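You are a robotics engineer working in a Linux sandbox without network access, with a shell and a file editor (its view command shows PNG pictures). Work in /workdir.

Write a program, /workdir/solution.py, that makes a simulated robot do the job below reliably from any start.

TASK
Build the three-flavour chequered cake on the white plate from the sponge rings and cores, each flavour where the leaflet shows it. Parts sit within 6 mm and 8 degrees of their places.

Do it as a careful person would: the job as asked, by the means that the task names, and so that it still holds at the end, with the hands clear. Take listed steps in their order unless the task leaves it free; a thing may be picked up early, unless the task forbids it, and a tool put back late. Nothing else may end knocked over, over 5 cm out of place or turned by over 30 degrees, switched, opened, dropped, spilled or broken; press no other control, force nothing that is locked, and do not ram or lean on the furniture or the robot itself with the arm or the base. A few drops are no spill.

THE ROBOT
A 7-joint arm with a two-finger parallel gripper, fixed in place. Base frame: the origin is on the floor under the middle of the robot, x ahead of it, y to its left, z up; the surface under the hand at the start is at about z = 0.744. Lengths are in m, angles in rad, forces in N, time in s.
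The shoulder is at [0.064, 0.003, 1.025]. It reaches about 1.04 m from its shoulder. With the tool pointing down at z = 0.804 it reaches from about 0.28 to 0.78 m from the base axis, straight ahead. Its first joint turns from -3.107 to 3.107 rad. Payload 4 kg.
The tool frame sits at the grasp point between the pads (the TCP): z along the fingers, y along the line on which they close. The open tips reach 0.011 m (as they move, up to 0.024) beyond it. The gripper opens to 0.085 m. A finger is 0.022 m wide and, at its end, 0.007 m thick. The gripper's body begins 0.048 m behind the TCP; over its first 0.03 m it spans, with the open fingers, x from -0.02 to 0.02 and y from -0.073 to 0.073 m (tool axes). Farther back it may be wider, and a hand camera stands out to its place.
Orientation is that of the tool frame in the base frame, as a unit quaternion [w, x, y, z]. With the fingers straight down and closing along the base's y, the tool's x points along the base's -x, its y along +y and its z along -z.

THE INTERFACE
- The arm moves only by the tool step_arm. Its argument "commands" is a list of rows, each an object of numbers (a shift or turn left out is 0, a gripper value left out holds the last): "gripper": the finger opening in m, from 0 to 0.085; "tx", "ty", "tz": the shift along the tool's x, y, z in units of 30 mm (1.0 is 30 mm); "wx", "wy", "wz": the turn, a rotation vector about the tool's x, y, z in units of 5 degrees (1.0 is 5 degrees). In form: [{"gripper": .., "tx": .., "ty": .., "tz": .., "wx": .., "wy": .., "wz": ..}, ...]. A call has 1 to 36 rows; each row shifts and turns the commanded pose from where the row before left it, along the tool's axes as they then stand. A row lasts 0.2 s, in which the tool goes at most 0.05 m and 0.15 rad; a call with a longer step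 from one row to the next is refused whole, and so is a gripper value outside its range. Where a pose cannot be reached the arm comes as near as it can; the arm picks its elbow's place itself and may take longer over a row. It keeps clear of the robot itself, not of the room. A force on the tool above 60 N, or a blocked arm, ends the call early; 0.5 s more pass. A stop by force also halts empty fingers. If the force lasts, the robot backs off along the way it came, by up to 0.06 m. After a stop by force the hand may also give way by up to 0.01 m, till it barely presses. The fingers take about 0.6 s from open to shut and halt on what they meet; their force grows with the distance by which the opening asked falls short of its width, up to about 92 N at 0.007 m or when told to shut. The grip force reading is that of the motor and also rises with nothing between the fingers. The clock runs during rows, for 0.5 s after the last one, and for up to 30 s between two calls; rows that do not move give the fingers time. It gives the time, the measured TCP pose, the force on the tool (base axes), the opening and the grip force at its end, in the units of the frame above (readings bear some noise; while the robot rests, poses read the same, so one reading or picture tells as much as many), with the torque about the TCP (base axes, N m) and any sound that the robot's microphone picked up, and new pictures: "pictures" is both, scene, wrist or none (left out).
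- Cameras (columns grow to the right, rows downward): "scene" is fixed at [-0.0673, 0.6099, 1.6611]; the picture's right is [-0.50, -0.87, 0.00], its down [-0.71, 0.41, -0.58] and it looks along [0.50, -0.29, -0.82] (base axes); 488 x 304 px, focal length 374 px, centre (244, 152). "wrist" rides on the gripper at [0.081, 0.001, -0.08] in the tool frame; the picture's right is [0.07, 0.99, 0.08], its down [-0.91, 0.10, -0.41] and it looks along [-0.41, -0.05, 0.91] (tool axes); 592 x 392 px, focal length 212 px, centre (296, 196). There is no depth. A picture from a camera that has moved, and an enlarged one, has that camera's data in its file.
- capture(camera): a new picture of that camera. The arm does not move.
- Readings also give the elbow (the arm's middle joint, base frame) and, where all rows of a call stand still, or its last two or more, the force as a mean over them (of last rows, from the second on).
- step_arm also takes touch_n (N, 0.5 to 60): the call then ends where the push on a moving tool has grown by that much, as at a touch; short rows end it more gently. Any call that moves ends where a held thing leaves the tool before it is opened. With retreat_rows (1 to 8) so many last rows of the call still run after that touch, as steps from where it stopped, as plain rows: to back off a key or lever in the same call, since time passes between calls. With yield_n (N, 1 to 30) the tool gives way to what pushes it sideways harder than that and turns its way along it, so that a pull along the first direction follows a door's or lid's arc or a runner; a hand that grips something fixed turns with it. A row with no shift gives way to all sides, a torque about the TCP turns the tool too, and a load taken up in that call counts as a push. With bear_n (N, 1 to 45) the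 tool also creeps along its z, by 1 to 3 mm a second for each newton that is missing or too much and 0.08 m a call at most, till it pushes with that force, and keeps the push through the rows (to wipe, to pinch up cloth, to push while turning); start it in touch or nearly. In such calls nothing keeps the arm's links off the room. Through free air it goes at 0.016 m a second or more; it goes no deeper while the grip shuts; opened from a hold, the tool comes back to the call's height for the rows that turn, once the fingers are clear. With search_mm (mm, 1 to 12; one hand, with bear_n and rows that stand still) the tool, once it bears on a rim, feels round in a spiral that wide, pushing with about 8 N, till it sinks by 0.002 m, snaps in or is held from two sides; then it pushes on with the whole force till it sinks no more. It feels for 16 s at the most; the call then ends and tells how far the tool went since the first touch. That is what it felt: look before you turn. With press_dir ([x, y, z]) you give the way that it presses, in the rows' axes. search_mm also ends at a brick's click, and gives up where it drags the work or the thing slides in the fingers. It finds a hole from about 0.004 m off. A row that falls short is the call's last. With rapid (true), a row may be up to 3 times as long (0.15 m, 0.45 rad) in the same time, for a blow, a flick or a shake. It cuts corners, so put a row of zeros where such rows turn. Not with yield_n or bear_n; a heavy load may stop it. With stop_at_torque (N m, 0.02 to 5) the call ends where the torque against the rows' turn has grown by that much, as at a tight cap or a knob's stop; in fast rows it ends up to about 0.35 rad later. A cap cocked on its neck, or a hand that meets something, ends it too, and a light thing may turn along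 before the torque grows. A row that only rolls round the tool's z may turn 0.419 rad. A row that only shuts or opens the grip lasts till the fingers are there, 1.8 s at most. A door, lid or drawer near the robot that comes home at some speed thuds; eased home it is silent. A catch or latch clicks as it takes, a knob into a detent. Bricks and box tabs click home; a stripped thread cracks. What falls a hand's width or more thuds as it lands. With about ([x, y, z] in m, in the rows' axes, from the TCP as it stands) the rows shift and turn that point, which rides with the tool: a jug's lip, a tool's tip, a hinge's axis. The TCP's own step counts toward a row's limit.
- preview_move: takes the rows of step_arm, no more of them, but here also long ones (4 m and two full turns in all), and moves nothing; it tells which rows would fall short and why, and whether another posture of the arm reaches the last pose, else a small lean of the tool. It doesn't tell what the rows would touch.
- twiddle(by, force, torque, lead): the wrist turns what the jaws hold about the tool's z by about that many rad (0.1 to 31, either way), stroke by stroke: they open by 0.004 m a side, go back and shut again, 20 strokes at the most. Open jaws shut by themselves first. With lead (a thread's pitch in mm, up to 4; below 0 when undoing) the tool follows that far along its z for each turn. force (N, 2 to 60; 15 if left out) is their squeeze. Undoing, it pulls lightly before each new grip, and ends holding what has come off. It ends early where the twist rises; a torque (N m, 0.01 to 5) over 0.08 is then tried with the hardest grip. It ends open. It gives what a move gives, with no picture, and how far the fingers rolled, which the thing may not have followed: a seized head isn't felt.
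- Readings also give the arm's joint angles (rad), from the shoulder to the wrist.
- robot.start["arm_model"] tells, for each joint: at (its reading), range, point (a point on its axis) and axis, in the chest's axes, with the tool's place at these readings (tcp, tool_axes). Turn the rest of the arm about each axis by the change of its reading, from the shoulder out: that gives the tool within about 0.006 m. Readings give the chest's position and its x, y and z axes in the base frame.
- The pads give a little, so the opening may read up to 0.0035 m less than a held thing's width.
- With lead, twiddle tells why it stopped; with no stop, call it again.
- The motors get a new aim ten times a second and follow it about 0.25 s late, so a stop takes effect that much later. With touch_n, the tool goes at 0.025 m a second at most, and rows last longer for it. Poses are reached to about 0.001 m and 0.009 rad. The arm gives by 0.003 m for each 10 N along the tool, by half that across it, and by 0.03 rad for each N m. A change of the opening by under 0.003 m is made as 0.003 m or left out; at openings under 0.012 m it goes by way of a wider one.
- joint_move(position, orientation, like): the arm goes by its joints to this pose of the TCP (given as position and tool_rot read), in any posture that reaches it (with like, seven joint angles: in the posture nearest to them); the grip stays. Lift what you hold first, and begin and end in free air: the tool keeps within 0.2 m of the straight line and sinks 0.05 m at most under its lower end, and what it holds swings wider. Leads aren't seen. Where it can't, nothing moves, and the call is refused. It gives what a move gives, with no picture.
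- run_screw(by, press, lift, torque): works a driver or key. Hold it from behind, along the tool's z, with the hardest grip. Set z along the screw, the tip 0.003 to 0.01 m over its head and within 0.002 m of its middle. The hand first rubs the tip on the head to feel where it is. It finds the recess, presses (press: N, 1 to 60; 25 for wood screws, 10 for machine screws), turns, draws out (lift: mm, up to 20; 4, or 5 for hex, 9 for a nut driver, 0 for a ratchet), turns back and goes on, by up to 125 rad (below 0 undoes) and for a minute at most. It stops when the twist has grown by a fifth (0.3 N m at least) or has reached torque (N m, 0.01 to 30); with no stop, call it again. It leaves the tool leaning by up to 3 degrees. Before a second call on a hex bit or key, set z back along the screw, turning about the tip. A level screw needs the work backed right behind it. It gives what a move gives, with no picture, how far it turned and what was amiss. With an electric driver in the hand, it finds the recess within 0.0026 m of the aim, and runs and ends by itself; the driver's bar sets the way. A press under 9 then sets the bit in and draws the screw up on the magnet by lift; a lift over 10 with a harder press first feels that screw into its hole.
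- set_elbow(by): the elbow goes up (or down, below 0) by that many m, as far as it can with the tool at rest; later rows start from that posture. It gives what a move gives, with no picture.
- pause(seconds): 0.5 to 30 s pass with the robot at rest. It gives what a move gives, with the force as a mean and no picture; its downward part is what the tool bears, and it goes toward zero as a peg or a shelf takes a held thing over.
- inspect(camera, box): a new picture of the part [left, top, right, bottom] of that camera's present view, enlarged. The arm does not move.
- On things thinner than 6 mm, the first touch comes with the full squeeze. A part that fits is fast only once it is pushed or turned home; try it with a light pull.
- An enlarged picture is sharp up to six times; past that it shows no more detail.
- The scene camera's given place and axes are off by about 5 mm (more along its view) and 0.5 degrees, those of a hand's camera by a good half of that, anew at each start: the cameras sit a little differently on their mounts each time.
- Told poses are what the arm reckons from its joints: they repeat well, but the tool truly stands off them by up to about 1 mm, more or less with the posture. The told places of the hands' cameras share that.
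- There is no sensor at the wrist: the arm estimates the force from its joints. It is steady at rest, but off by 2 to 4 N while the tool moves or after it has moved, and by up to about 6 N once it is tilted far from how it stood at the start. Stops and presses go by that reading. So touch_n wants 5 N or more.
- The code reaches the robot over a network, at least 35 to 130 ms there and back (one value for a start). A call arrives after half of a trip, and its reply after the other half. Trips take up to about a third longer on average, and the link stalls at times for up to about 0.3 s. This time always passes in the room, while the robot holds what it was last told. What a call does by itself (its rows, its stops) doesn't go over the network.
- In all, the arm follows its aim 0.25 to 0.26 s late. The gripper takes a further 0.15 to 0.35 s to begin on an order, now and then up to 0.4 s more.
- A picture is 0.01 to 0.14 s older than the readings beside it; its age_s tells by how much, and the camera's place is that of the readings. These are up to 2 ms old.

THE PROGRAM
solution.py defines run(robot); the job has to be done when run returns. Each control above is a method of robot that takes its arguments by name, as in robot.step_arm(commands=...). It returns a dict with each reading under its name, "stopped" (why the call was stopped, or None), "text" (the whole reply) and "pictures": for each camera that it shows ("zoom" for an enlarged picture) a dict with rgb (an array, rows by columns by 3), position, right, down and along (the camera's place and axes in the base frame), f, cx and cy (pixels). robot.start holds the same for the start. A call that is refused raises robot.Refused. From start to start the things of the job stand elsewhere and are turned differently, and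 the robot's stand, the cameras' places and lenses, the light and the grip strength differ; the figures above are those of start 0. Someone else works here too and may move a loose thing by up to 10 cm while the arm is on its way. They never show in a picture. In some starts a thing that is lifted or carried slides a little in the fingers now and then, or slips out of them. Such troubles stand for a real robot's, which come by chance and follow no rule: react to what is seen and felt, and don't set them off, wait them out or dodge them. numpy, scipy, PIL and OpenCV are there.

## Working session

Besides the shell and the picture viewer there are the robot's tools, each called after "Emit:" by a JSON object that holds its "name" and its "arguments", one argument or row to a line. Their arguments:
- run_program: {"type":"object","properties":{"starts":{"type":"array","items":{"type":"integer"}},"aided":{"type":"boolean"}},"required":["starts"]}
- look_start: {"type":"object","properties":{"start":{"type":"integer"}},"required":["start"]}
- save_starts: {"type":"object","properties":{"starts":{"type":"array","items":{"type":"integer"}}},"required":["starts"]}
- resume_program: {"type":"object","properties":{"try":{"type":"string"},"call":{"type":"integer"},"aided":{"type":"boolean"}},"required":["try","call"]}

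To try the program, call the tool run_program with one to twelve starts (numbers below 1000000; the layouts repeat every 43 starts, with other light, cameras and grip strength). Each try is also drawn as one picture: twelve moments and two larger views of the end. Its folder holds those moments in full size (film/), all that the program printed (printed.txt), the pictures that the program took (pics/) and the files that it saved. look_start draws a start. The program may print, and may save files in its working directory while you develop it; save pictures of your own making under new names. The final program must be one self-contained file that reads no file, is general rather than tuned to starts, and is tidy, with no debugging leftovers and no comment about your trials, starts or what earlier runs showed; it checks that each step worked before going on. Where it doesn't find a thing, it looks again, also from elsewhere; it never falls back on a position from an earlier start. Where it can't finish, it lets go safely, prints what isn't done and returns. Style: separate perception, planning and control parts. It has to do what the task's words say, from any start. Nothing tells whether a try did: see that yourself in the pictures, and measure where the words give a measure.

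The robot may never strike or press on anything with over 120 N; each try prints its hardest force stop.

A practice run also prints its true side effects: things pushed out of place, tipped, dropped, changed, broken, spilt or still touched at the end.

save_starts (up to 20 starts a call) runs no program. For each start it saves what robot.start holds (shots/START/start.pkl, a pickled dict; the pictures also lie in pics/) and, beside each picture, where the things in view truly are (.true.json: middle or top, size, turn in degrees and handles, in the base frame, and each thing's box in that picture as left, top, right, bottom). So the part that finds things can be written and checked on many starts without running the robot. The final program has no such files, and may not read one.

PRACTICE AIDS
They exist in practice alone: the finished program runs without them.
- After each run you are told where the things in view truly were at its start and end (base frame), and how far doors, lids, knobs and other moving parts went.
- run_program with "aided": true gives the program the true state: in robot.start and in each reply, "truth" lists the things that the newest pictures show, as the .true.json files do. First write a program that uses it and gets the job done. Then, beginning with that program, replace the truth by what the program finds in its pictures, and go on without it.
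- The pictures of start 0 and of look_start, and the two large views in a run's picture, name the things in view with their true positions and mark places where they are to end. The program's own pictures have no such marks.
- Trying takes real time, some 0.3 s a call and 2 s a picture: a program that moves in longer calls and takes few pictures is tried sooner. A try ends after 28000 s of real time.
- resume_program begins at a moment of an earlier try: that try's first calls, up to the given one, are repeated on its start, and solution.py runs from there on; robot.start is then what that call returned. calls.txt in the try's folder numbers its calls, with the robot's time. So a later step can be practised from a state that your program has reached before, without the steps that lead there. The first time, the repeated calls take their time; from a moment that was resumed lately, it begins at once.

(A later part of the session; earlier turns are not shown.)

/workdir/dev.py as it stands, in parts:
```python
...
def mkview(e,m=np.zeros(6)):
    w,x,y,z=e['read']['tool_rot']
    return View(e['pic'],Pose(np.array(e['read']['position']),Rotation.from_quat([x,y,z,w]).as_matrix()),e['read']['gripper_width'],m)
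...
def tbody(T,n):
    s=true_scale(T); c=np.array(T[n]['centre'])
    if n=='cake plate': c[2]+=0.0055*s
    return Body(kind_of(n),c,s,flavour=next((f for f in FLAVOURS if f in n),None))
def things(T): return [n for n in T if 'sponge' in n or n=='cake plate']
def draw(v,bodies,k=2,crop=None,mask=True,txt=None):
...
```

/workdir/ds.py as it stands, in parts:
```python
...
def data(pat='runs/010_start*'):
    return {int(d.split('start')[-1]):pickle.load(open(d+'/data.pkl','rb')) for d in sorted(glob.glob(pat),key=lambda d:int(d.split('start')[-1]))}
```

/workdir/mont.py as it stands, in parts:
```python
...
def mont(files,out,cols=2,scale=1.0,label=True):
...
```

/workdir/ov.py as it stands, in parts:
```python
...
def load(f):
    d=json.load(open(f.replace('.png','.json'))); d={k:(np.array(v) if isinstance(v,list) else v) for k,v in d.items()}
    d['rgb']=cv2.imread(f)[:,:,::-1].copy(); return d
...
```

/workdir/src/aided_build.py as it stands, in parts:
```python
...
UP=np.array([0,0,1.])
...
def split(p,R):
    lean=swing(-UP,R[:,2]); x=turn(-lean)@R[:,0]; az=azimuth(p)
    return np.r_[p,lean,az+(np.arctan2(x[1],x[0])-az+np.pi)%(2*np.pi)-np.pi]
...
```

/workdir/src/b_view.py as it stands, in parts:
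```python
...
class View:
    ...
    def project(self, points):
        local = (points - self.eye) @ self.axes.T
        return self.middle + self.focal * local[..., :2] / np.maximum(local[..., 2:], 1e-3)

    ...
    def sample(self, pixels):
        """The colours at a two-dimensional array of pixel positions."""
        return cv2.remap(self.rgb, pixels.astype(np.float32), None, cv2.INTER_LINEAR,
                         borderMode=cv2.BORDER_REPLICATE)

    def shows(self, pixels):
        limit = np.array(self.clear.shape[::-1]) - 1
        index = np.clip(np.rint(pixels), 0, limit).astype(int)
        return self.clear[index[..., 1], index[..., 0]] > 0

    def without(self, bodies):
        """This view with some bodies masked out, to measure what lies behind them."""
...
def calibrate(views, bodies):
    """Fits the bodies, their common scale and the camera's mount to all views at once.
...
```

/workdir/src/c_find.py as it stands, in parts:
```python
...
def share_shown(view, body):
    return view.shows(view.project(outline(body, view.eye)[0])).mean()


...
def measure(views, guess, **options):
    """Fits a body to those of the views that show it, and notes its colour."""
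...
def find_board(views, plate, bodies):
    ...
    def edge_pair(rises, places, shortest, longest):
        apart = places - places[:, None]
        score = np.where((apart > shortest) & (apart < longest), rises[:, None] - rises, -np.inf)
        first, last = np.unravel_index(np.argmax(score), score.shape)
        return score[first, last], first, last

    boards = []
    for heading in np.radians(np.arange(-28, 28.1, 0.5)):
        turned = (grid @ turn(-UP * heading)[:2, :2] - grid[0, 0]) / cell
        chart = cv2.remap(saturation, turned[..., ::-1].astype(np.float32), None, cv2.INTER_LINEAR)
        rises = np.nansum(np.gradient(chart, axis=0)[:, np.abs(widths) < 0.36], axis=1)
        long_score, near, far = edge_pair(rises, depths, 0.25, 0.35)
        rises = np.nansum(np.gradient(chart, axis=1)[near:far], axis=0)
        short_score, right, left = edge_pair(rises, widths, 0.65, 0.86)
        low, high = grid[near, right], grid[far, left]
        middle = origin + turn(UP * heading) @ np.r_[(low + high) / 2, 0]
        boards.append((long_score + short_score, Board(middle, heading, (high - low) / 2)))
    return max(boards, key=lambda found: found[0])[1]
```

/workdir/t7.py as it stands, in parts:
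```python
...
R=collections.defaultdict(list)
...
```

```bash
cd /workdir && cat src/x_base.py src/aided_build.py dev.py ds.py t7.py t3.py
```

```text
import pickle
import numpy as np, cv2
from scipy.spatial.transform import Rotation
UP=np.array([0,0,1.])
def turn(v): return Rotation.from_rotvec(v).as_matrix()
def unit(v): return v/np.linalg.norm(v,axis=-1,keepdims=True)
def swing(a,b):
    c=np.cross(a,b); n=np.linalg.norm(c)
    return c*(np.arctan2(n,a@b)/n if n>1e-9 else 0)
def upright(heading): return turn(UP*heading)@np.diag([1.,-1,-1])
def orientation(heading,lean=0,towards=0): return turn(lean*np.array([np.sin(towards),-np.cos(towards),0]))@upright(heading)
def azimuth(p): return np.arctan2(p[1],p[0]-0.06)
def split(p,R):
    lean=swing(-UP,R[:,2]); x=turn(-lean)@R[:,0]; az=azimuth(p)
    return np.r_[p,lean,az+(np.arctan2(x[1],x[0])-az+np.pi)%(2*np.pi)-np.pi]
def join(v): return v[:3],turn(v[3:6])@upright(v[6])
def tip(w): return 0.0105+np.sqrt(0.0572**2-(w/2-0.005)**2)-0.0432
def lean_for(p,heading=None):
    d=p-np.array([0.06,0,1.025]); az=azimuth(p)
    for l in np.radians(np.arange(0,60,2)):
        R=orientation(az if heading is None else heading,l,az)
        if np.linalg.norm(d-0.3095*R[:,2])<0.72: return R
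KNOWN=['time','position','tool_rot','wrist_force','wrist_torque','gripper_width','finger_force','joint angles','elbow','chest position','chest axes',"joints allow a turn about the tool's z of",'mean force']
class Arm:
    def __init__(s,robot):
        s.robot=robot; s.T={}; s.D=[]; s.note(robot.start); s.sync()
    def note(s,r):
        s.reading=r; s.T.update({t['name']:t for t in r.get('truth',[])})
    @property
    def pose(s):
        w,x,y,z=s.reading['tool_rot']
        return np.array(s.reading['position'],float),Rotation.from_quat([x,y,z,w]).as_matrix()
    def sync(s): s.aim=s.pose
    def home(s):
        R=orientation(0,0.3); x,y,z,w=Rotation.from_matrix(R).as_quat()
        s.note(s.robot.joint_move(position=[0.52,0.05,1.15],orientation=[w,x,y,z],like=[0.1,0.3,0,1.3,0,1.2,0])); s.sync()
    def move(s,p,R=None,opening=None,speed=0.2,settle=1,**kw):
        R=s.aim[1] if R is None else R
        a,b=split(*s.aim),split(np.array(p,float),R); d=b-a
        n=max(np.linalg.norm(d[:3])/(0.2*speed),(np.linalg.norm(d[3:6])+abs(d[6]))/0.13)
        n=int(np.ceil(n))+1
        wgt=np.minimum(1,np.minimum(np.arange(n)+1,n-np.arange(n))/2); ts=np.cumsum(wgt)/wgt.sum()
        rows=[]
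        for t in ts:
            q,Q=join(a+t*d); p0,R0=s.aim
            v=np.r_[R0.T@(q-p0)/0.03,np.degrees(Rotation.from_matrix(R0.T@Q).as_rotvec())/5]
            rows.append(dict(zip(('tx','ty','tz','wx','wy','wz'),map(float,v)))); s.aim=q,Q
        if opening is not None: rows[0]['gripper']=float(opening)
        rows+=[{}]*settle
        while rows:
            s.note(s.robot.step_arm(commands=rows[:36],**kw)); rows=rows[36:]
            if s.reading['stopped'] or 'out of reach' in s.reading['text']: s.sync(); break
        r=s.reading
        print('move',np.round(p,4),'err',((s.pose[0]-p)*1000).round(1),'rot',np.degrees(Rotation.from_matrix(R.T@s.pose[1]).as_rotvec()).round(2),r['wrist_force'],r['gripper_width'],r['finger_force'],r['time'],[l for l in r['text'].split('\n') if l.split(':')[0] not in KNOWN])
        if not r['stopped'] and settle:
            (p0,R0),(p1,R1)=s.aim,s.pose
            s.aim=p0+0.4*(p1-p0),R0@turn(0.4*Rotation.from_matrix(R0.T@R1).as_rotvec())
        return not r['stopped']
    def grip(s,w,n=2):
        s.note(s.robot.step_arm(commands=[dict(gripper=float(w))]+[{}]*(n-1))); r=s.reading
        if r['stopped']: s.sync()
        print('grip',round(w,4),r['gripper_width'],r['finger_force'],r['wrist_force'],r['time'],[l for l in r['text'].split('\n') if l.split(':')[0] not in KNOWN])
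        return not r['stopped']
    def shot(s,tag):
        r=s.robot.capture(camera='wrist'); s.T.update({t['name']:t for t in r.get('truth',[])})
        s.D.append(dict(tag=tag,cam='wrist',pic=r['pictures']['wrist'],truth=dict(s.T),read={k:v for k,v in s.reading.items() if k not in('pictures','truth')}))
    def c(s,n): return np.array(s.T[n]['centre'])
import pickle
import numpy as np, cv2
from scipy.spatial.transform import Rotation
UP=np.array([0,0,1.])
def turn(v): return Rotation.from_rotvec(v).as_matrix()
def unit(v): return v/np.linalg.norm(v,axis=-1,keepdims=True)
def swing(a,b):
    c=np.cross(a,b); n=np.linalg.norm(c)
    return c*(np.arctan2(n,a@b)/n if n>1e-9 else 0)
def upright(heading): return turn(UP*heading)@np.diag([1.,-1,-1])
def orientation(heading,lean=0,towards=0): return turn(lean*np.array([np.sin(towards),-np.cos(towards),0]))@upright(heading)
def azimuth(p): return np.arctan2(p[1],p[0]-0.06)
def split(p,R):
    lean=swing(-UP,R[:,2]); x=turn(-lean)@R[:,0]; az=azimuth(p)
    return np.r_[p,lean,az+(np.arctan2(x[1],x[0])-az+np.pi)%(2*np.pi)-np.pi]
def join(v): return v[:3],turn(v[3:6])@upright(v[6])
def tip(w): return 0.0105+np.sqrt(0.0572**2-(w/2-0.005)**2)-0.0432
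def lean_for(p,heading=None):
    d=p-np.array([0.06,0,1.025]); az=azimuth(p)
    for l in np.radians(np.arange(0,60,2)):
        R=orientation(az if heading is None else heading,l,az)
        if np.linalg.norm(d-0.3095*R[:,2])<0.72: return R
KNOWN=['time','position','tool_rot','wrist_force','wrist_torque','gripper_width','finger_force','joint angles','elbow','chest position','chest axes',"joints allow a turn about the tool's z of",'mean force']
class Arm:
    def __init__(s,robot):
        s.robot=robot; s.T={}; s.D=[]; s.note(robot.start); s.sync()
    def note(s,r):
        s.reading=r; s.T.update({t['name']:t for t in r.get('truth',[])})
    @property
    def pose(s):
        w,x,y,z=s.reading['tool_rot']
        return np.array(s.reading['position'],float),Rotation.from_quat([x,y,z,w]).as_matrix()
    def sync(s): s.aim=s.pose
    def home(s):
        R=orientation(0,0.3); x,y,z,w=Rotation.from_matrix(R).as_quat()
        s.note(s.robot.joint_move(position=[0.52,0.05,1.15],orientation=[w,x,y,z],like=[0.1,0.3,0,1.3,0,1.2,0])); s.sync()
    def move(s,p,R=None,opening=None,speed=0.2,settle=1,**kw):
        R=s.aim[1] if R is None else R
        a,b=split(*s.aim),split(np.array(p,float),R); d=b-a
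        n=max(np.linalg.norm(d[:3])/(0.2*speed),(np.linalg.norm(d[3:6])+abs(d[6]))/0.13)
        n=int(np.ceil(n))+1
        wgt=np.minimum(1,np.minimum(np.arange(n)+1,n-np.arange(n))/2); ts=np.cumsum(wgt)/wgt.sum()
        rows=[]
        for t in ts:
            q,Q=join(a+t*d); p0,R0=s.aim
            v=np.r_[R0.T@(q-p0)/0.03,np.degrees(Rotation.from_matrix(R0.T@Q).as_rotvec())/5]
            rows.append(dict(zip(('tx','ty','tz','wx','wy','wz'),map(float,v)))); s.aim=q,Q
        if opening is not None: rows[0]['gripper']=float(opening)
        rows+=[{}]*settle
        while rows:
            s.note(s.robot.step_arm(commands=rows[:36],**kw)); rows=rows[36:]
            if s.reading['stopped'] or 'out of reach' in s.reading['text']: s.sync(); break
        r=s.reading
        print('move',np.round(p,4),'err',((s.pose[0]-p)*1000).round(1),'rot',np.degrees(Rotation.from_matrix(R.T@s.pose[1]).as_rotvec()).round(2),r['wrist_force'],r['gripper_width'],r['finger_force'],r['time'],[l for l in r['text'].split('\n') if l.split(':')[0] not in KNOWN])
        if not r['stopped'] and settle:
            (p0,R0),(p1,R1)=s.aim,s.pose
            s.aim=p0+0.4*(p1-p0),R0@turn(0.4*Rotation.from_matrix(R0.T@R1).as_rotvec())
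        return not r['stopped']
    def grip(s,w,n=2):
        s.note(s.robot.step_arm(commands=[dict(gripper=float(w))]+[{}]*(n-1))); r=s.reading
        if r['stopped']: s.sync()
        print('grip',round(w,4),r['gripper_width'],r['finger_force'],r['wrist_force'],r['time'],[l for l in r['text'].split('\n') if l.split(':')[0] not in KNOWN])
        return not r['stopped']
    def shot(s,tag):
        r=s.robot.capture(camera='wrist'); s.T.update({t['name']:t for t in r.get('truth',[])})
        s.D.append(dict(tag=tag,cam='wrist',pic=r['pictures']['wrist'],truth=dict(s.T),read={k:v for k,v in s.reading.items() if k not in('pictures','truth')}))
    def c(s,n): return np.array(s.T[n]['centre'])
def run(robot):
    a=Arm(robot); a.home(); a.shot('over')
    pl=a.c('cake plate')
    for dy,hd in ((-0.22,-0.9),(0,0.0),(0.22,0.9)):
        a.move(pl+[-0.10,dy,0.24],orientation(hd,0.3,hd)); a.shot('survey')
    s=a.T['cake plate']['size'][0]/0.172; h=0.025*s
    floor=a.T['cake plate']['foot_top_z'][0]+0.0085
    F=['cocoa','lemon','cherry']
    if int(pl[0]*1000)%2: F=F[::-1]
    for layer in range(3):
      prev='cake plate' if layer==0 else 'large %s sponge ring'%F[layer-1]
      for k,(kind,Ri,dw) in enumerate((('large',0.04675,-0.007),('small',0.02375,-0.004),('core',0,0))):
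        f=F[(layer+k)%3]; n=f'{f} sponge core' if kind=='core' else f'{kind} {f} sponge ring'
        if Ri: w=2*(np.sqrt((Ri*s)**2-0.011**2)-0.007)+dw; wi=max(0.002,w-0.018); wo=w-0.012; depth=0.0165
        else: w=0.044*s-0.0015; wi=w+0.014; wo=w+0.008; depth=0.009
        c=a.c(n); R=lean_for(c+UP*0.1)
        a.move(c+UP*0.14-[0.03,0,0],R,opening=0.085); a.shot('look '+n); c=a.c(n); R=lean_for(c+UP*0.1)
        a.move(c+UP*0.06,R,opening=wi); a.shot('near '+n); c=a.c(n)
        g=c+UP*(h/2-depth)-R[:,2]*tip(w)
        a.move(g+UP*0.03,speed=0.06); a.move(g,speed=0.06)
        if not a.grip(w): a.note(robot.pause(seconds=1.5))
        a.move(g+UP*0.03,speed=0.08); a.shot('lift '+n)
        print('RES lift',n,((a.c(n)-c)*1e3).round(),a.T[n]['tilt'],'lean',np.degrees(np.arccos(-R[2,2])).round())
        seat=np.r_[a.c(prev)[:2],floor+h*(layer+0.5)]
        a.move(np.r_[g[:2],g[2]+seat[2]-c[2]+h+0.03],speed=0.15)
        p,Q=a.pose; rel=Q.T@(a.c(n)-p)
        R2=turn(UP*(azimuth(seat)-azimuth(c)))@R
        if a.T[n]['tilt']>3 or R[2,2]<-0.9999: R2=lean_for(seat+UP*0.06) if Ri else R2
        a.move(seat-R2@rel+UP*(h+0.03),R2,speed=0.15); a.shot('above '+n)
        seat[:2]=a.c(prev)[:2]; p,Q=a.pose; rel=Q.T@(a.c(n)-p)
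        a.move(seat-R2@rel+UP*((h if k else 0.005)+0.005),R2,speed=0.06); a.shot('mouth '+n)
        print('RES mouth',n,((a.c(n)-seat)*1e3).round(1),a.T[n]['tilt'],'lean',np.degrees(np.arccos(-R2[2,2])).round())
        a.move(seat-R2@rel+UP*(0.001 if Ri else depth+0.002+0.011*np.hypot(*R2[:2,2])),speed=0.03); a.shot('in '+n)
        print('RES in',n,((a.c(n)-seat)*1e3).round(1),a.T[n]['tilt'],a.reading['wrist_force'])
        a.grip(wo)
        a.move(a.aim[0]+UP*0.06,speed=0.1); a.shot('done '+n)
        print('RES done',n,((a.c(n)-seat)*1e3).round(1),a.T[n]['tilt'])
        prev=n
    a.move(a.aim[0]+[-0.05,0,0.08],opening=0.085); a.shot('end')
    pickle.dump(a.D,open('data.pkl','wb'))
    print(' '*2000)
import glob,sys,time
for f in sorted(glob.glob('/workdir/src/[a-h]_*.py')): exec(compile(open(f).read(),f,'exec'))
from ds import data
from mont import mont
np.set_printoptions(suppress=True,linewidth=200)
def mkview(e,m=np.zeros(6)):
    w,x,y,z=e['read']['tool_rot']
    return View(e['pic'],Pose(np.array(e['read']['position']),Rotation.from_quat([x,y,z,w]).as_matrix()),e['read']['gripper_width'],m)
def kind_of(n): return 'plate' if 'plate' in n else 'core' if 'core' in n else n.split()[0]+' ring'
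def true_scale(T): return np.mean([t['size'][0]/0.138 for n,t in T.items() if n.startswith('large')][:1]+[T['cake plate']['size'][0]/0.172])
def tbody(T,n):
    s=true_scale(T); c=np.array(T[n]['centre'])
    if n=='cake plate': c[2]+=0.0055*s
    return Body(kind_of(n),c,s,flavour=next((f for f in FLAVOURS if f in n),None))
def things(T): return [n for n in T if 'sponge' in n or n=='cake plate']
def draw(v,bodies,k=2,crop=None,mask=True,txt=None):
    im=v.rgb[:,:,::-1].astype('u1').copy(); im=cv2.resize(im,None,fx=k,fy=k,interpolation=cv2.INTER_CUBIC)
    if mask:
        cs,_=cv2.findContours(cv2.resize(v.clear,None,fx=k,fy=k,interpolation=0),cv2.RETR_LIST,1); cv2.drawContours(im,cs,-1,(255,255,0),1)
    for b in bodies:
        P=(v.project(outline(b,v.eye)[0])+.5)*k-.5
        for p in P: cv2.circle(im,tuple(np.clip(p*8,-1e5,1e5).round().astype(int)),int(4*k**.5),(255,0,0),-1,cv2.LINE_AA,3)
        cv2.putText(im,'%s %.2f %d'%((b.flavour or '')[:2],b.support,np.degrees(b.tilt)),tuple(np.clip(P.min(0),-1e4,1e4).astype(int)),0,0.4,(255,255,255),1)
    if crop is not None:
        c,h=crop; im=cv2.getRectSubPix(im,(int(2*h*k),int(2*h*k)),tuple(float(x) for x in (v.project(c)*k).round()+.5))
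    if txt: cv2.putText(im,txt,(3,12),0,0.45,(0,255,255),1)
    return im
import pickle,glob,numpy as np,cv2
from mont import mont
def data(pat='runs/010_start*'):
    return {int(d.split('start')[-1]):pickle.load(open(d+'/data.pkl','rb')) for d in sorted(glob.glob(pat),key=lambda d:int(d.split('start')[-1]))}
from dev import *
import collections
for pat in ('runs/010_start*','runs/013_start*'):
  for s,L in data(pat).items():
    E=[e for e in L if e['tag'] in('home','over','survey','plate')]; V=[mkview(e) for e in E]; T=E[-1]['truth']
    B=[tbody(T,n) for n in things(T)]; m=calibrate(V,B); t=time.time()
    bd=find_board([v for v,e in zip(V,E) if e['tag']!='plate'],[b for b in B if b.kind=='plate'][0],B); tb=T['olive work board']
    print(s,((bd.middle-tb['centre'])[:2]*1e3).round(),round(np.degrees(bd.heading)-90-tb['yaw'],1),((2*bd.half[::-1]-tb['size'][:2])*1e3).round(),end=' | ')
print()
R=collections.defaultdict(list)
for s,L in data('runs/012_start*').items():
    E=[e for e in L if e['tag'].split()[0] in('over','survey','look','near')][:8]; V=[mkview(e) for e in E]; T=E[0]['truth']|E[3]['truth']
    B=[tbody(T,n) for n in things(T)]; m=calibrate(V,B); sc=B[0].scale; cake=[b for b in B if b.kind=='plate']
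    for e in L:
        tag,_,n=e['tag'].partition(' ')
        if tag not in('look','near','lift','above','mouth','done'): continue
        v=mkview(e,m); tb=replace(tbody(e['truth'],n),scale=sc)
        b=measure([v],tb,others=cake if tag=='done' else (),**(dict(rise=0.0001,tilt=0.003) if tag=='done' else {}))
        R[tag,b.kind].append(np.r_[(b.centre-tb.centre)*1e3,np.degrees(b.tilt),b.support,flavour_misfit(b.colour,b.flavour),stands_out(v,b)])
        if tag in('above','mouth'):
            sh,su=fit_stack(v.without([b]),cake,np.array([0.002,-0.002,0])); R['stack '+tag,b.kind].append(np.r_[sh*1e3,0,su,0,shows_stack(v.without([b]),cake,sh,su)])
            for a in range(4):
                sh,su=fit_stack(v.without([b]),cake,0.04*level_direction(a*1.57)); R['wrong '+tag,b.kind].append(np.r_[0,0,0,0,-su,0,not shows_stack(v.without([b]),cake,sh,su)])
        if tag=='done': cake.append(b)
for k in sorted(R):
    a=np.array(R[k]); print(k,'mean',a[:,:3].mean(0).round(1),'sd',a[:,:3].std(0).round(1),'tilt<=%.1f sup %.2f..%.2f misfit<=%.0f ok %.2f'%(a[:,3].max(),a[:,4].min(),np.median(a[:,4]),a[:,5].max(),a[:,6].mean()))
from dev import *
import pickle
from multiprocessing import Pool
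cv2.setNumThreads(1)
def one(a):
    s,L=a
    E=[e for e in L if e['tag'] in('home','over','survey','plate')]; V=[mkview(e) for e in E]; T=E[-1]['truth']
    t=time.time(); pl=find_plate(V[0],0.77); t0=time.time()-t
    if pl is None: return f'{s} no plate',None,[]
    s0=pl.scale; m=calibrate(V,[pl]); tp=tbody(T,'cake plate')
    S=[v for v,e in zip(V,E) if e['tag'] in('home','over','survey')]
    t=time.time(); B=find_parts(S,pl.centre[2]+(0.025-0.0135)*pl.scale,pl.scale); t=time.time()-t
    r='%d pl %.2f s0 %+.3f s %+.4f d %s %.1fs %.1fs |'%(s,pl.support,s0-tp.scale,pl.scale-tp.scale,((pl.centre-tp.centre)*1e3).round(1),t0,t); left=list(B); C=[]
    for n in sorted(things(T),key=lambda n:kind_of(n)+n):
        if 'plate' in n: continue
        tb=tbody(T,n); c=[b for b in B if b.kind==tb.kind and np.linalg.norm(b.centre-tb.centre)<0.008]
        if c:
            left.remove(c[0]); r+=' %.2f'%c[0].support+('(%d/%d)'%(np.degrees(c[0].tilt),T[n]['tilt']) if T[n]['tilt']>2 or c[0].tilt>0.1 else ''); C.append((s,tb.kind,tb.flavour,c[0].colour))
        else: r+=' MISS[%s %d]'%(n,T[n]['tilt'])
    r+=' FP '+' '.join('%s %.2f'%(b.kind[:2],b.support) for b in left[:4])
    return r,draw(V[0],B,1),C
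J=[x for pat in ('runs/010_start*','runs/013_start*') for x in data(pat).items()]
R=Pool(2).map(one,J)
for r in R: print(r[0])
mont([r[1] for r in R if r[1] is not None][12:18],'v/a.png',3); pickle.dump(sum([r[2] for r in R],[]),open('col.pkl','wb'))
```

```bash
cd /workdir && export OMP_NUM_THREADS=1 OPENBLAS_NUM_THREADS=1 && cat mont.py && cat > t8.py <<'EOF'
from dev import *
ims=[]
for pat in ('runs/013_start*',):
  for s,L in list(data(pat).items())[:6]:
    E=[e for e in L if e['tag'] in('home','over','survey')]; V=[mkview(e) for e in E]; T=E[-1]['truth']
    B=[tbody(T,n) for n in things(T)]
    plate=[b for b in B if b.kind=='plate'][0]
    origin = plate.centre - UP * RIM_OVER_BOARD * plate.scale
    cell = 0.002
    depths, widths = np.arange(-0.4, 0.3, cell), np.arange(-0.56, 0.56, cell)
    grid = np.dstack(np.meshgrid(depths, widths, indexing="ij"))
    points = origin + grid @ np.eye(2, 3)
    total=np.zeros(points.shape); count=np.zeros(points.shape[:2])
    for view in V:
        pixels = view.project(points)
        colours = view.sample(pixels)
        shown = view.without(B).shows(pixels)
        total += shown[...,None] * colours; count+=shown
    im=(total/np.maximum(count,1)[...,None])[::-1,::-1,::-1].astype('u1').copy()
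    ims.append(im); print(s,T['olive work board'],plate.centre)
mont(ims,'v/a.png',3)
EOF
python3 t8.py
```

```text
import sys,cv2,numpy as np
def mont(files,out,cols=2,scale=1.0,label=True):
    ims=[cv2.imread(f) if isinstance(f,str) else f for f in files]
    h=max(i.shape[0] for i in ims); w=max(i.shape[1] for i in ims)
    o=[]
    for f,i in zip(files,ims):
        c=np.zeros((h,w,3),np.uint8); c[:i.shape[0],:i.shape[1]]=i
        c=cv2.resize(c,None,fx=scale,fy=scale,interpolation=cv2.INTER_CUBIC if scale>1 else cv2.INTER_AREA)
        if label and isinstance(f,str): cv2.putText(c,'/'.join(f.split('/')[-3::2]),(3,12),0,0.4,(255,255,0),1)
        o.append(c)
    while len(o)%cols: o.append(o[0]*0)
    cv2.imwrite(out,np.vstack([np.hstack(o[i:i+cols]) for i in range(0,len(o),cols)]))
if __name__=='__main__': mont(sys.argv[4:],sys.argv[1],int(sys.argv[2]),float(sys.argv[3]))
2 {'name': 'olive work board', 'centre': [0.681, 0.153, 0.752], 'size': [0.739, 0.294, 0.017], 'yaw': -86.0, 'tilt': 0, 'foot_top_z': [0.744, 0.761]} [0.741      0.164      0.77325253]
4 {'name': 'olive work board', 'centre': [0.535, -0.106, 0.739], 'size': [0.726, 0.288, 0.017], 'yaw': -104.0, 'tilt': 0, 'foot_top_z': [0.731, 0.747]} [ 0.559      -0.12        0.75921661]
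6 {'name': 'olive work board', 'centre': [0.579, 0.114, 0.753], 'size': [0.749, 0.298, 0.017], 'yaw': -88.0, 'tilt': 0, 'foot_top_z': [0.744, 0.761]} [0.606      0.108      0.77453592]
8 {'name': 'olive work board', 'centre': [0.674, -0.048, 0.744], 'size': [0.751, 0.298, 0.017], 'yaw': -100.0, 'tilt': 0, 'foot_top_z': [0.735, 0.752]} [ 0.731      -0.064       0.76442817]
13 {'name': 'olive work board', 'centre': [0.611, 0.1, 0.747], 'size': [0.731, 0.29, 0.017], 'yaw': -87.0, 'tilt': 0, 'foot_top_z': [0.739, 0.756]} [0.675     0.091     0.7688193]
15 {'name': 'olive work board', 'centre': [0.559, 0.041, 0.739], 'size': [0.759, 0.301, 0.018], 'yaw': -98.0, 'tilt': 0, 'foot_top_z': [0.73, 0.748]} [0.615      0.003      0.75926852]
```

View /workdir/v/a.png

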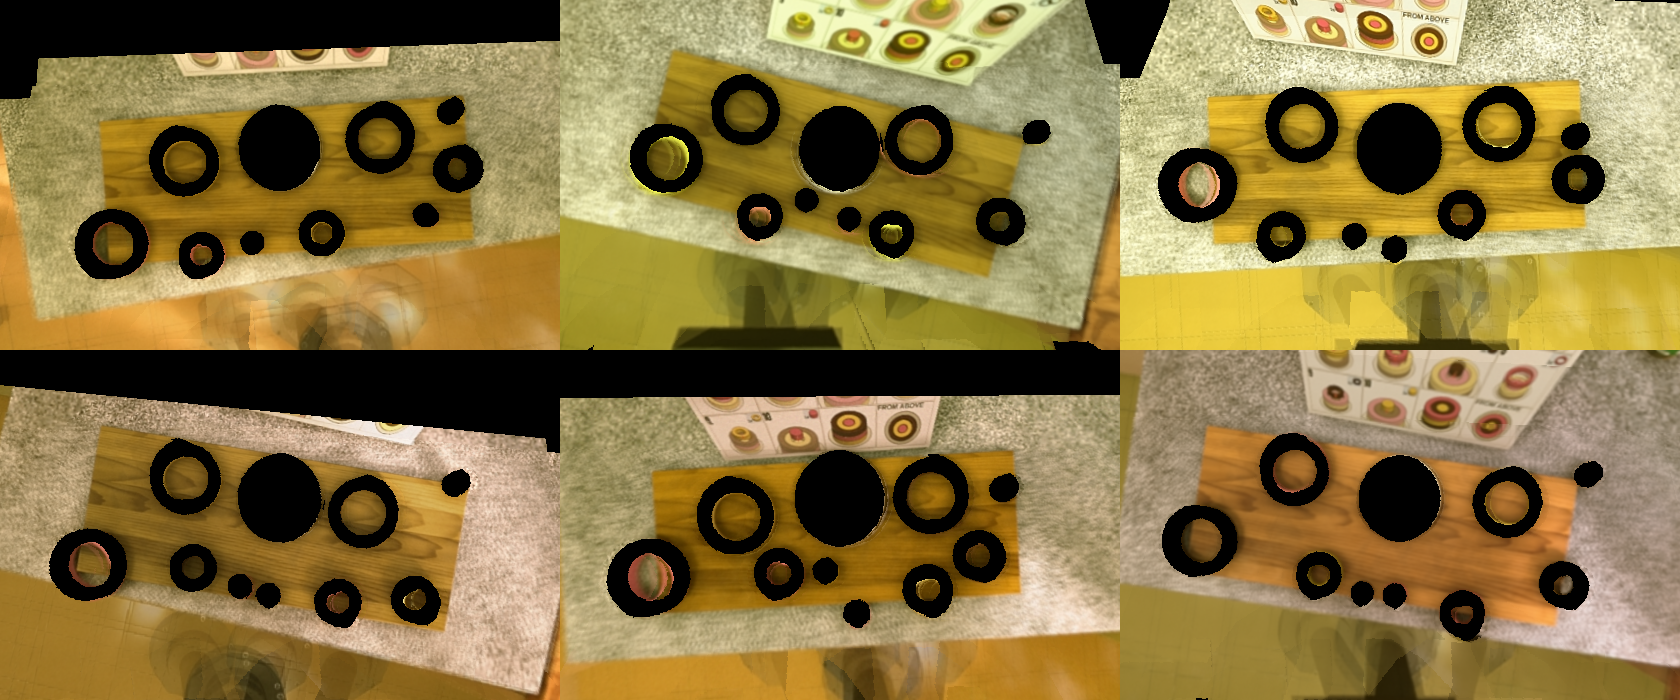

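```bash
cd /workdir && export OMP_NUM_THREADS=1 OPENBLAS_NUM_THREADS=1 && python3 - <<'EOF'
s=open('src/c_find.py').read()
s=s.replace("""        apart = places - places[:, None]
        score = np.where((apart > shortest) & (apart < longest), rises[:, None] - rises, -np.inf)
""","""        apart = places - places[:, None]
        possible = (apart > shortest) & (apart < longest) & (places * places[:, None] < 0)
        score = np.where(possible, rises[:, None] - rises, -np.inf)
""")
s=s.replace("""        chart = cv2.remap(saturation, turned[..., ::-1].astype(np.float32), None, cv2.INTER_LINEAR)
""","""        chart = cv2.remap(saturation, turned[..., ::-1].astype(np.float32), None, cv2.INTER_LINEAR,
                          borderValue=np.nan)
""")
open('src/c_find.py','w').write(s)
s=open('t7.py').read()
s=s.replace("        R[tag,b.kind].append(np.r_[(b.centre","        if b.colour is None:\n            print('none',s,e['tag'],share_shown(v,tb)); IM.append(draw(v,[tb],1)); continue\n        R[tag,b.kind].append(np.r_[(b.centre").replace("R=collections","IM=[]\nR=collections")
s+="if IM: mont(IM[:6],'v/a.png',3)\n"
open('t7.py','w').write(s)
EOF
python3 t7.py
```

```text
0 [ 0. -2.] 0.5 [-2. -2.] | 1 [-0.  0.] 0.0 [-4. -1.] | 3 [-0.  0.] 0.0 [-1. -3.] | 5 [-1.  2.] 0.0 [-4. -3.] | 7 [ 1. -0.] -0.5 [-2.  1.] | 11 [-0. -1.] 0.0 [-4. -2.] | 12 [ 0. -1.] 0.5 [-3. -3.] | 14 [ 1. -1.] 0.0 [-5. -4.] | 16 [ 1. -1.] 0.5 [-3. -2.] | 17 [-0. -1.] 0.0 [-5. -2.] | 22 [1. 0.] -0.5 [-5. -3.] | 27 [1. 0.] 0.5 [-4. -2.] | 2 [1. 0.] 0.0 [-5. -2.] | 4 [-0.  0.] -0.5 [-6. -2.] | 6 [0. 1.] 0.5 [-1.  0.] | 8 [-0.  1.] 0.5 [-5.  0.] | 13 [ 1. -1.] 0.5 [-5. -2.] | 15 [ 1. -0.] -0.5 [-3. -1.] | 23 [1. 0.] 0.0 [-4. -1.] | 46 [ 0. -0.] 0.0 [-5. -3.] | 50 [-1.  1.] -0.5 [-4. -1.] | 54 [-1.  1.]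 0.0 [-2.  0.] | 57 [-1. -0.] 0.0 [-3. -2.] | 70 [0. 0.] 0.0 [-4. -2.] | 
none 0 near small lemon sponge ring 0.16666666666666666
('above', 'core') mean [-0.  -0.7 -0.7] sd [0.9 0.7 1.3] tilt<=9.7 sup 0.78..0.89 misfit<=7 ok 1.00
('above', 'large ring') mean [ 0.2 -0.3  0.3] sd [0.5 0.7 0.9] tilt<=0.8 sup 0.75..0.89 misfit<=3 ok 1.00
('above', 'small ring') mean [ 0.4 -0.4 -0. ] sd [0.5 0.9 1. ] tilt<=0.7 sup 0.85..0.93 misfit<=4 ok 1.00
('done', 'core') mean [-0.7 -0.4  0. ] sd [1.  0.8 0. ] tilt<=0.0 sup 0.44..0.78 misfit<=2 ok 1.00
('done', 'large ring') mean [ 0.1 -0.5  0. ] sd [0.7 0.8 0.1] tilt<=0.2 sup 0.66..0.81 misfit<=2 ok 1.00
('done', 'small ring') mean [-0.1 -0.6  0. ] sd [0.7 0.7 0. ] tilt<=0.1 sup 0.55..0.78 misfit<=3 ok 1.00
('lift', 'core') mean [-0.6 -0.5 -0.6] sd [0.8 0.6 1.4] tilt<=8.9 sup 0.76..0.85 misfit<=9 ok 1.00
('lift', 'large ring') mean [ 0.3 -0.3  0.2] sd [0.6 0.7 0.9] tilt<=0.6 sup 0.80..0.91 misfit<=5 ok 1.00
('lift', 'small ring') mean [-0.1 -0.2 -0.3] sd [1.1 1.  1.4] tilt<=2.0 sup 0.51..0.96 misfit<=4 ok 1.00
('look', 'core') mean [-0.6 -0.   0.3] sd [0.9 1.1 3.3] tilt<=9.6 sup 0.66..0.82 misfit<=2 ok 0.92
('look', 'large ring') mean [ 0.2 -0.4  0.6] sd [0.7 0.8 0.9] tilt<=1.9 sup 0.78..0.89 misfit<=2 ok 1.00
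('look', 'small ring') mean [-0.7 -0.3 -0.3] sd [0.9 1.1 1.6] tilt<=16.6 sup 0.54..0.67 misfit<=2 ok 1.00
('mouth', 'core') mean [2.9 0.1 3. ] sd [3.4 1.5 3.5] tilt<=10.5 sup 0.73..0.90 misfit<=7 ok 1.00
('mouth', 'large ring') mean [ 0.1 -0.5  0.2] sd [0.6 0.8 1. ] tilt<=0.6 sup 0.78..0.92 misfit<=3 ok 1.00
('mouth', 'small ring') mean [ 0.5 -0.3  0.1] sd [0.5 0.8 0.7] tilt<=3.5 sup 0.60..0.92 misfit<=4 ok 1.00
('near', 'core') mean [ 0.1 -0.2  0.4] sd [0.5 0.6 1. ] tilt<=3.7 sup 0.83..0.95 misfit<=3 ok 1.00
('near', 'large ring') mean [ 0.3 -0.4  0.3] sd [0.7 0.8 0.8] tilt<=0.8 sup 0.70..0.87 misfit<=3 ok 1.00
('near', 'small ring') mean [-0.3 -0.1 -0. ] sd [1.1 1.2 0.8] tilt<=12.3 sup 0.61..0.88 misfit<=1 ok 1.00
('stack above', 'core') mean [0.3 0.  0. ] sd [0.2 0.2 0. ] tilt<=0.0 sup 0.57..0.71 misfit<=0 ok 1.00
('stack above', 'large ring') mean [ 0.  -0.1  0. ] sd [0.2 0.2 0. ] tilt<=0.0 sup 0.59..0.73 misfit<=0 ok 1.00
('stack above', 'small ring') mean [0.1 0.  0. ] sd [0.2 0.2 0. ] tilt<=0.0 sup 0.67..0.78 misfit<=0 ok 1.00
('stack mouth', 'core') mean [0.4 0.  0. ] sd [0.3 0.2 0. ] tilt<=0.0 sup 0.61..0.70 misfit<=0 ok 1.00
('stack mouth', 'large ring') mean [0.1 0.1 0. ] sd [0.2 0.2 0. ] tilt<=0.0 sup 0.46..0.75 misfit<=0 ok 0.58
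('stack mouth', 'small ring') mean [ 0.3  0.1 -0. ] sd [0.3 0.2 0. ] tilt<=0.0 sup 0.70..0.80 misfit<=0 ok 1.00
('wrong above', 'core') mean [0. 0. 0.] sd [0. 0. 0.] tilt<=0.0 sup -0.23..-0.16 misfit<=0 ok 1.00
('wrong above', 'large ring') mean [0. 0. 0.] sd [0. 0. 0.] tilt<=0.0 sup -0.28..-0.15 misfit<=0 ok 1.00
('wrong above', 'small ring') mean [0. 0. 0.] sd [0. 0. 0.] tilt<=0.0 sup -0.35..-0.17 misfit<=0 ok 1.00
('wrong mouth', 'core') mean [0. 0. 0.] sd [0. 0. 0.] tilt<=0.0 sup -0.26..-0.16 misfit<=0 ok 1.00
('wrong mouth', 'large ring') mean [0. 0. 0.] sd [0. 0. 0.] tilt<=0.0 sup -0.29..-0.18 misfit<=0 ok 1.00
('wrong mouth', 'small ring') mean [0. 0. 0.] sd [0. 0. 0.] tilt<=0.0 sup -0.34..-0.17 misfit<=0 ok 1.00
```

```bash
cd /workdir && export OMP_NUM_THREADS=1 OPENBLAS_NUM_THREADS=1 && cat > t9.py <<'EOF'
from dev import *
IM=[]
for s,L in data('runs/012_start*').items():
    E=[e for e in L if e['tag'].split()[0] in('over','survey','look','near')][:8]; V=[mkview(e) for e in E]; T=E[0]['truth']|E[3]['truth']
    B=[tbody(T,n) for n in things(T)]; m=calibrate(V,B); sc=B[0].scale
    for e in L:
        tag,_,n=e['tag'].partition(' ')
        if tag=='look' and 'small' in n:
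            v=mkview(e,m); tb=replace(tbody(e['truth'],n),scale=sc); b=measure([v],tb)
            IM.append(draw(v,[b],3,crop=(b.centre,65),txt='%d t%d'%(s,e['truth'][n]['tilt'])))
mont(IM,'v/a.png',4)
EOF
python3 t9.py
```

```text
(no output)
```

View /workdir/v/a.png

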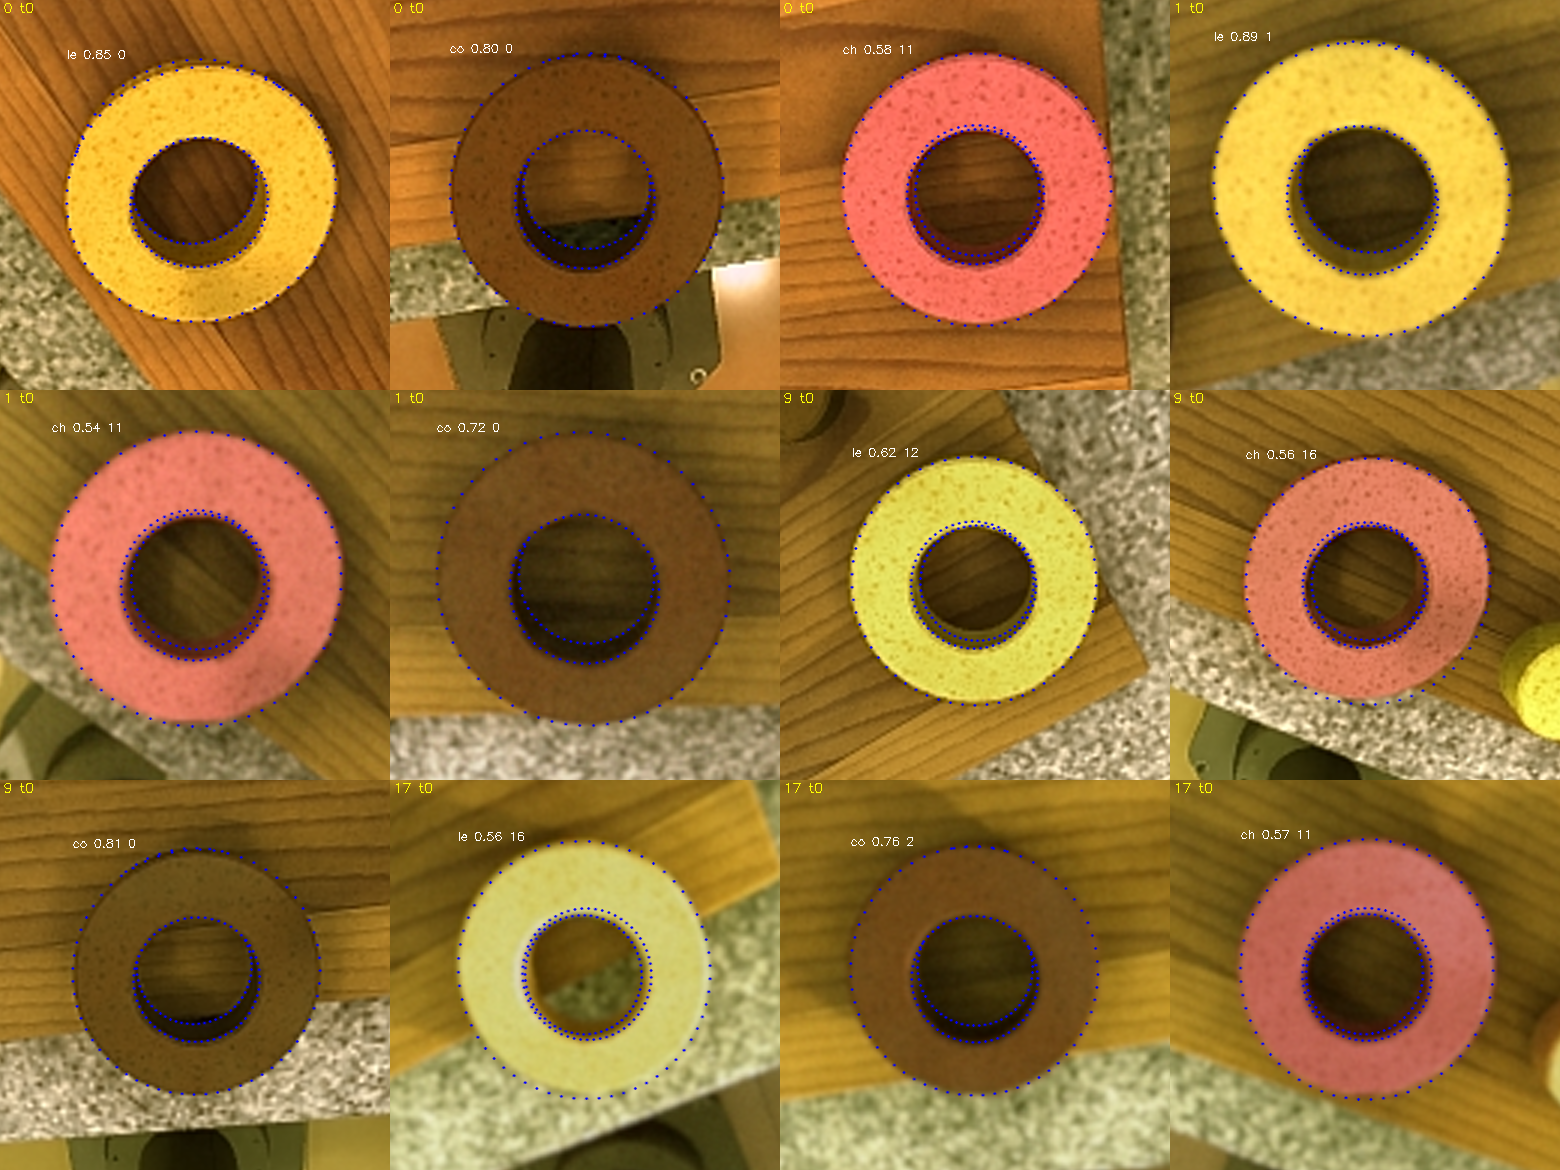

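```bash
cd /workdir && sed -n '/^def run/,$p' solution.py; python3 - <<'EOF'
import pickle,numpy as np
np.set_printoptions(suppress=True,linewidth=200)
s=pickle.load(open('shots/0/start.pkl','rb'))
print(s['arm_model']); print([k for k in s])
from ds import data
for k,L in list(data('runs/013_start*').items())[:3]:
    print(k)
    for e in L[:13]: print('  ',e['tag'][:12],e['read']['joint angles'],e['read'].get("joints allow a turn about the tool's z of"))
EOF
cat runs/012_start*/printed.txt | grep -v '\[\]$' | grep -v ^RES | cut -c1-260 | head -20
```

```text
def run(robot):
    a=Arm(robot); a.home(); a.shot('home')
    a.move(*camera_pose(np.array([0.56,0.05,1.30]),0,0.2)); a.shot('over')
    pl=a.c('cake plate')
    for dy in (0.24,0,-0.24):
        a.move(*camera_pose(pl+[-0.07,dy,0.40],0,0.14)); a.shot('survey')
    for sg in (-1,1):
        for lean in (0,0.8)[::-sg]:
            hd=azimuth(pl)+sg*1.45; d=np.array([np.cos(hd),np.sin(hd),0]); t=lean-0.15
            a.move(*camera_pose(pl+[-0.04,0,0]+0.24*(UP*np.cos(t)-d*np.sin(t)),hd,lean),settle=2); a.shot('plate')
    a.move(pl+[-0.06,0,0.27],orientation(0,1.1),settle=2); a.shot('leaf')
    r=robot.inspect(camera='wrist',box=[116,20,476,258]); a.D.append(dict(a.D[-1],tag='leafzoom',pic=r['pictures']['zoom']))
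    for n in sorted([n for n in a.T if 'sponge' in n and (a.T[n]['tilt']>1 or a.c(n)[2]<pl[2]-0.002 or n=='cocoa sponge core')],key=lambda n:a.c(n)[1]):
        for dh in (-0.6,0.6):
            c=a.c(n); hd=azimuth(c)+dh
            a.move(*camera_pose(c+UP*0.2+0.05*np.array([np.cos(hd),np.sin(hd),0]),hd,0.1),settle=2); a.shot('look '+n)
    pickle.dump(a.D,open('data.pkl','wb'))
    print(' '*2000)
{'at': [2.21988, -0.73426, 1.3816, 1.50063, 0.73269, 1.74899, 2.39773], 'range': [[-3.05433, 3.05433], [-2.19911, 2.19911], [-3.05433, 3.05433], [0.03491, 2.53073], [-3.05433, 3.05433], [-2.04204, 2.04204], [-3.05433, 3.05433]], 'point': [[0.06, 0.0, -0.1284], [0.0643, 0.0032, 0.0], [0.1546, -0.1052, 0.1562], [0.236, -0.2145, 0.3166], [0.3833, -0.0728, 0.3578], [0.4599, -0.0021, 0.3767], [0.4599, -0.002, 0.2092]], 'axis': [[0.0, 0.0, 1.0], [-0.7967, -0.6044, 0.0], [-0.4049, 0.5337, -0.7424], [-0.5906, 0.4672, 0.658], [-0.7247, -0.6657, -0.1778], [-0.6764, 0.7365, -0.0003], [-0.0006, -0.0002, 1.0]], 'slides': [False, False, False, False, False, False, False], 'tcp': [0.46, -0.0019, 0.0672], 'tool_axes': [[-1.0, 0.0009, -0.0006], [0.0009, 1.0, 0.0002], [0.0006, 0.0002, -1.0]]}
['stopped', 'text', 'time', 'position', 'tool_rot', 'wrist_force', 'wrist_torque', 'gripper_width', 'finger_force', 'joint angles', 'elbow', 'chest position', 'chest axes', 'pictures', 'arm_model']
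2
   home [0.072, 0.138, -0.072, 1.421, 0.051, 1.285, -0.148] None
   over [0.08, 0.173, -0.07, 1.178, 0.047, 1.592, -0.143] [2.967, -3.316]
   survey [0.641, 0.77, -0.127, 0.628, 0.183, 1.642, -0.705] [2.443, -4.014]
   survey [0.244, 0.531, -0.134, 1.059, 0.115, 1.426, -0.365] [2.967, -3.84]
   survey [-0.227, 0.478, -0.129, 1.143, 0.042, 1.386, 0.113] [3.491, -3.491]
   plate [0.361, 0.96, 0.136, 0.712, -0.11, 1.473, -1.48] [1.745, -4.887]
   plate [0.902, 1.272, 0.478, 0.628, 0.293, 1.571, -1.939] [1.222, -5.236]
   plate [-0.49, 1.377, -0.93, 0.614, 0.129, 1.524, 1.777] [5.061, -1.396]
   plate [0.009, 1.012, -0.583, 0.712, 0.487, 1.504, 1.307] [4.712, -1.92]
   leaf [1.227, 0.658, 1.182, 2.009, 0.559, -0.304, -1.129] [3.84, -6.109]
   leafzoom [1.227, 0.658, 1.182, 2.009, 0.559, -0.304, -1.129] [3.84, -6.109]
   look cocoa s [0.445, 0.604, -0.04, 1.567, 0.106, 0.894, -0.728] [3.316, -4.538]
   look cocoa s [0.094, 0.648, -0.421, 1.56, 0.251, 0.906, 0.438] [4.538, -3.316]
4
   home [0.082, 0.141, -0.059, 1.417, 0.052, 1.29, -0.15] None
   over [0.084, 0.171, -0.058, 1.178, 0.035, 1.592, -0.133] [2.967, -3.316]
   survey [0.218, 0.077, -0.155, 1.735, 0.07, 1.192, -0.391] [2.618, -3.491]
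   survey [-0.202, 0.08, 0.183, 1.731, -0.072, 1.208, 0.405] [3.491, -2.618]
   survey [-0.635, 0.414, 0.34, 1.302, -0.251, 1.368, 0.988] [4.538, -2.269]
   plate [0.225, 0.559, 0.599, 1.644, -0.353, 1.049, -1.206] [2.443, -5.585]
   plate [0.897, 1.091, 0.862, 1.454, -0.007, 1.157, -1.946] [1.92, -5.76]
   plate [-1.354, 1.145, -0.838, 1.361, 0.033, 1.204, 1.97] [5.76, -1.745]
   plate [-0.716, 0.588, -0.565, 1.611, 0.349, 1.044, 1.26] [5.585, -2.443]
   leaf [-1.702, 0.695, -1.574, 2.492, -0.424, -0.513, 1.051] [5.061, -3.316]
   leafzoom [-1.702, 0.695, -1.574, 2.492, -0.424, -0.513, 1.051] [5.061, -3.316]
   look lemon s [-0.639, 1.112, 0.323, 0.632, -0.241, 1.342, -0.543] [2.618, -3.84]
   look lemon s [-0.792, 1.108, 0.065, 0.625, -0.12, 1.333, 0.675] [3.84, -2.618]
6
   home [0.024, 0.141, -0.126, 1.419, 0.063, 1.286, -0.154] None
   over [0.037, 0.18, -0.124, 1.166, 0.051, 1.602, -0.15] [2.967, -3.316]
   survey [0.621, 0.482, -0.257, 1.148, 0.229, 1.431, -0.866] [2.443, -4.363]
   survey [0.15, 0.173, -0.166, 1.573, 0.077, 1.265, -0.328] [2.793, -3.491]
   survey [-0.295, 0.183, 0.068, 1.56, -0.063, 1.269, 0.375] [3.491, -2.793]
   plate [0.394, 0.588, 0.162, 1.447, -0.099, 1.119, -1.466] [2.269, -5.411]
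   plate [1.08, 1.025, 0.457, 1.241, 0.33, 1.319, -2.159] [1.745, -5.76]
   plate [-0.906, 1.271, -1.1, 1.253, 0.267, 1.26, 1.726] [5.585, -1.745]
   plate [-0.328, 0.726, -0.817, 1.435, 0.548, 1.21, 1.091] [5.411, -2.269]
   leaf [0.023, 0.182, -0.503, 2.389, 2.281, 0.679, -2.574] [0.524, -5.76]
   leafzoom [0.023, 0.182, -0.503, 2.389, 2.281, 0.679, -2.574] [0.524, -5.76]
   look cocoa s [-0.166, 0.407, -0.759, 2.135, 0.557, 0.712, -1.241] [3.665, -5.061]
   look cocoa s [-0.6, 0.599, -1.182, 2.129, 0.742, 0.801, -0.094] [5.061, -3.84]
                                                                                                                                                                                                                                                                    
grip 0.0456 0.0459 0.1 [-0.6, 0.9, -0.6] 137.5 ['stopped in row 2: the held thing left the tool; the commanded pose is now the measured one']
                                                                                                                                                                                                                                                                    
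solution.py:99: RuntimeWarning: invalid value encountered in arccos
  print('RES mouth',n,((a.c(n)-seat)*1e3).round(1),a.T[n]['tilt'],'lean',np.degrees(np.arccos(-R2[2,2])).round())
                                                                                                                                                                                                                                                                    
grip 0.043 0.0429 0.1 [0.6, -0.5, 1.5] 193.6 ['stopped in row 2: the held thing left the tool; the commanded pose is now the measured one']
                                                                                                                                                                                                                                                                    
```

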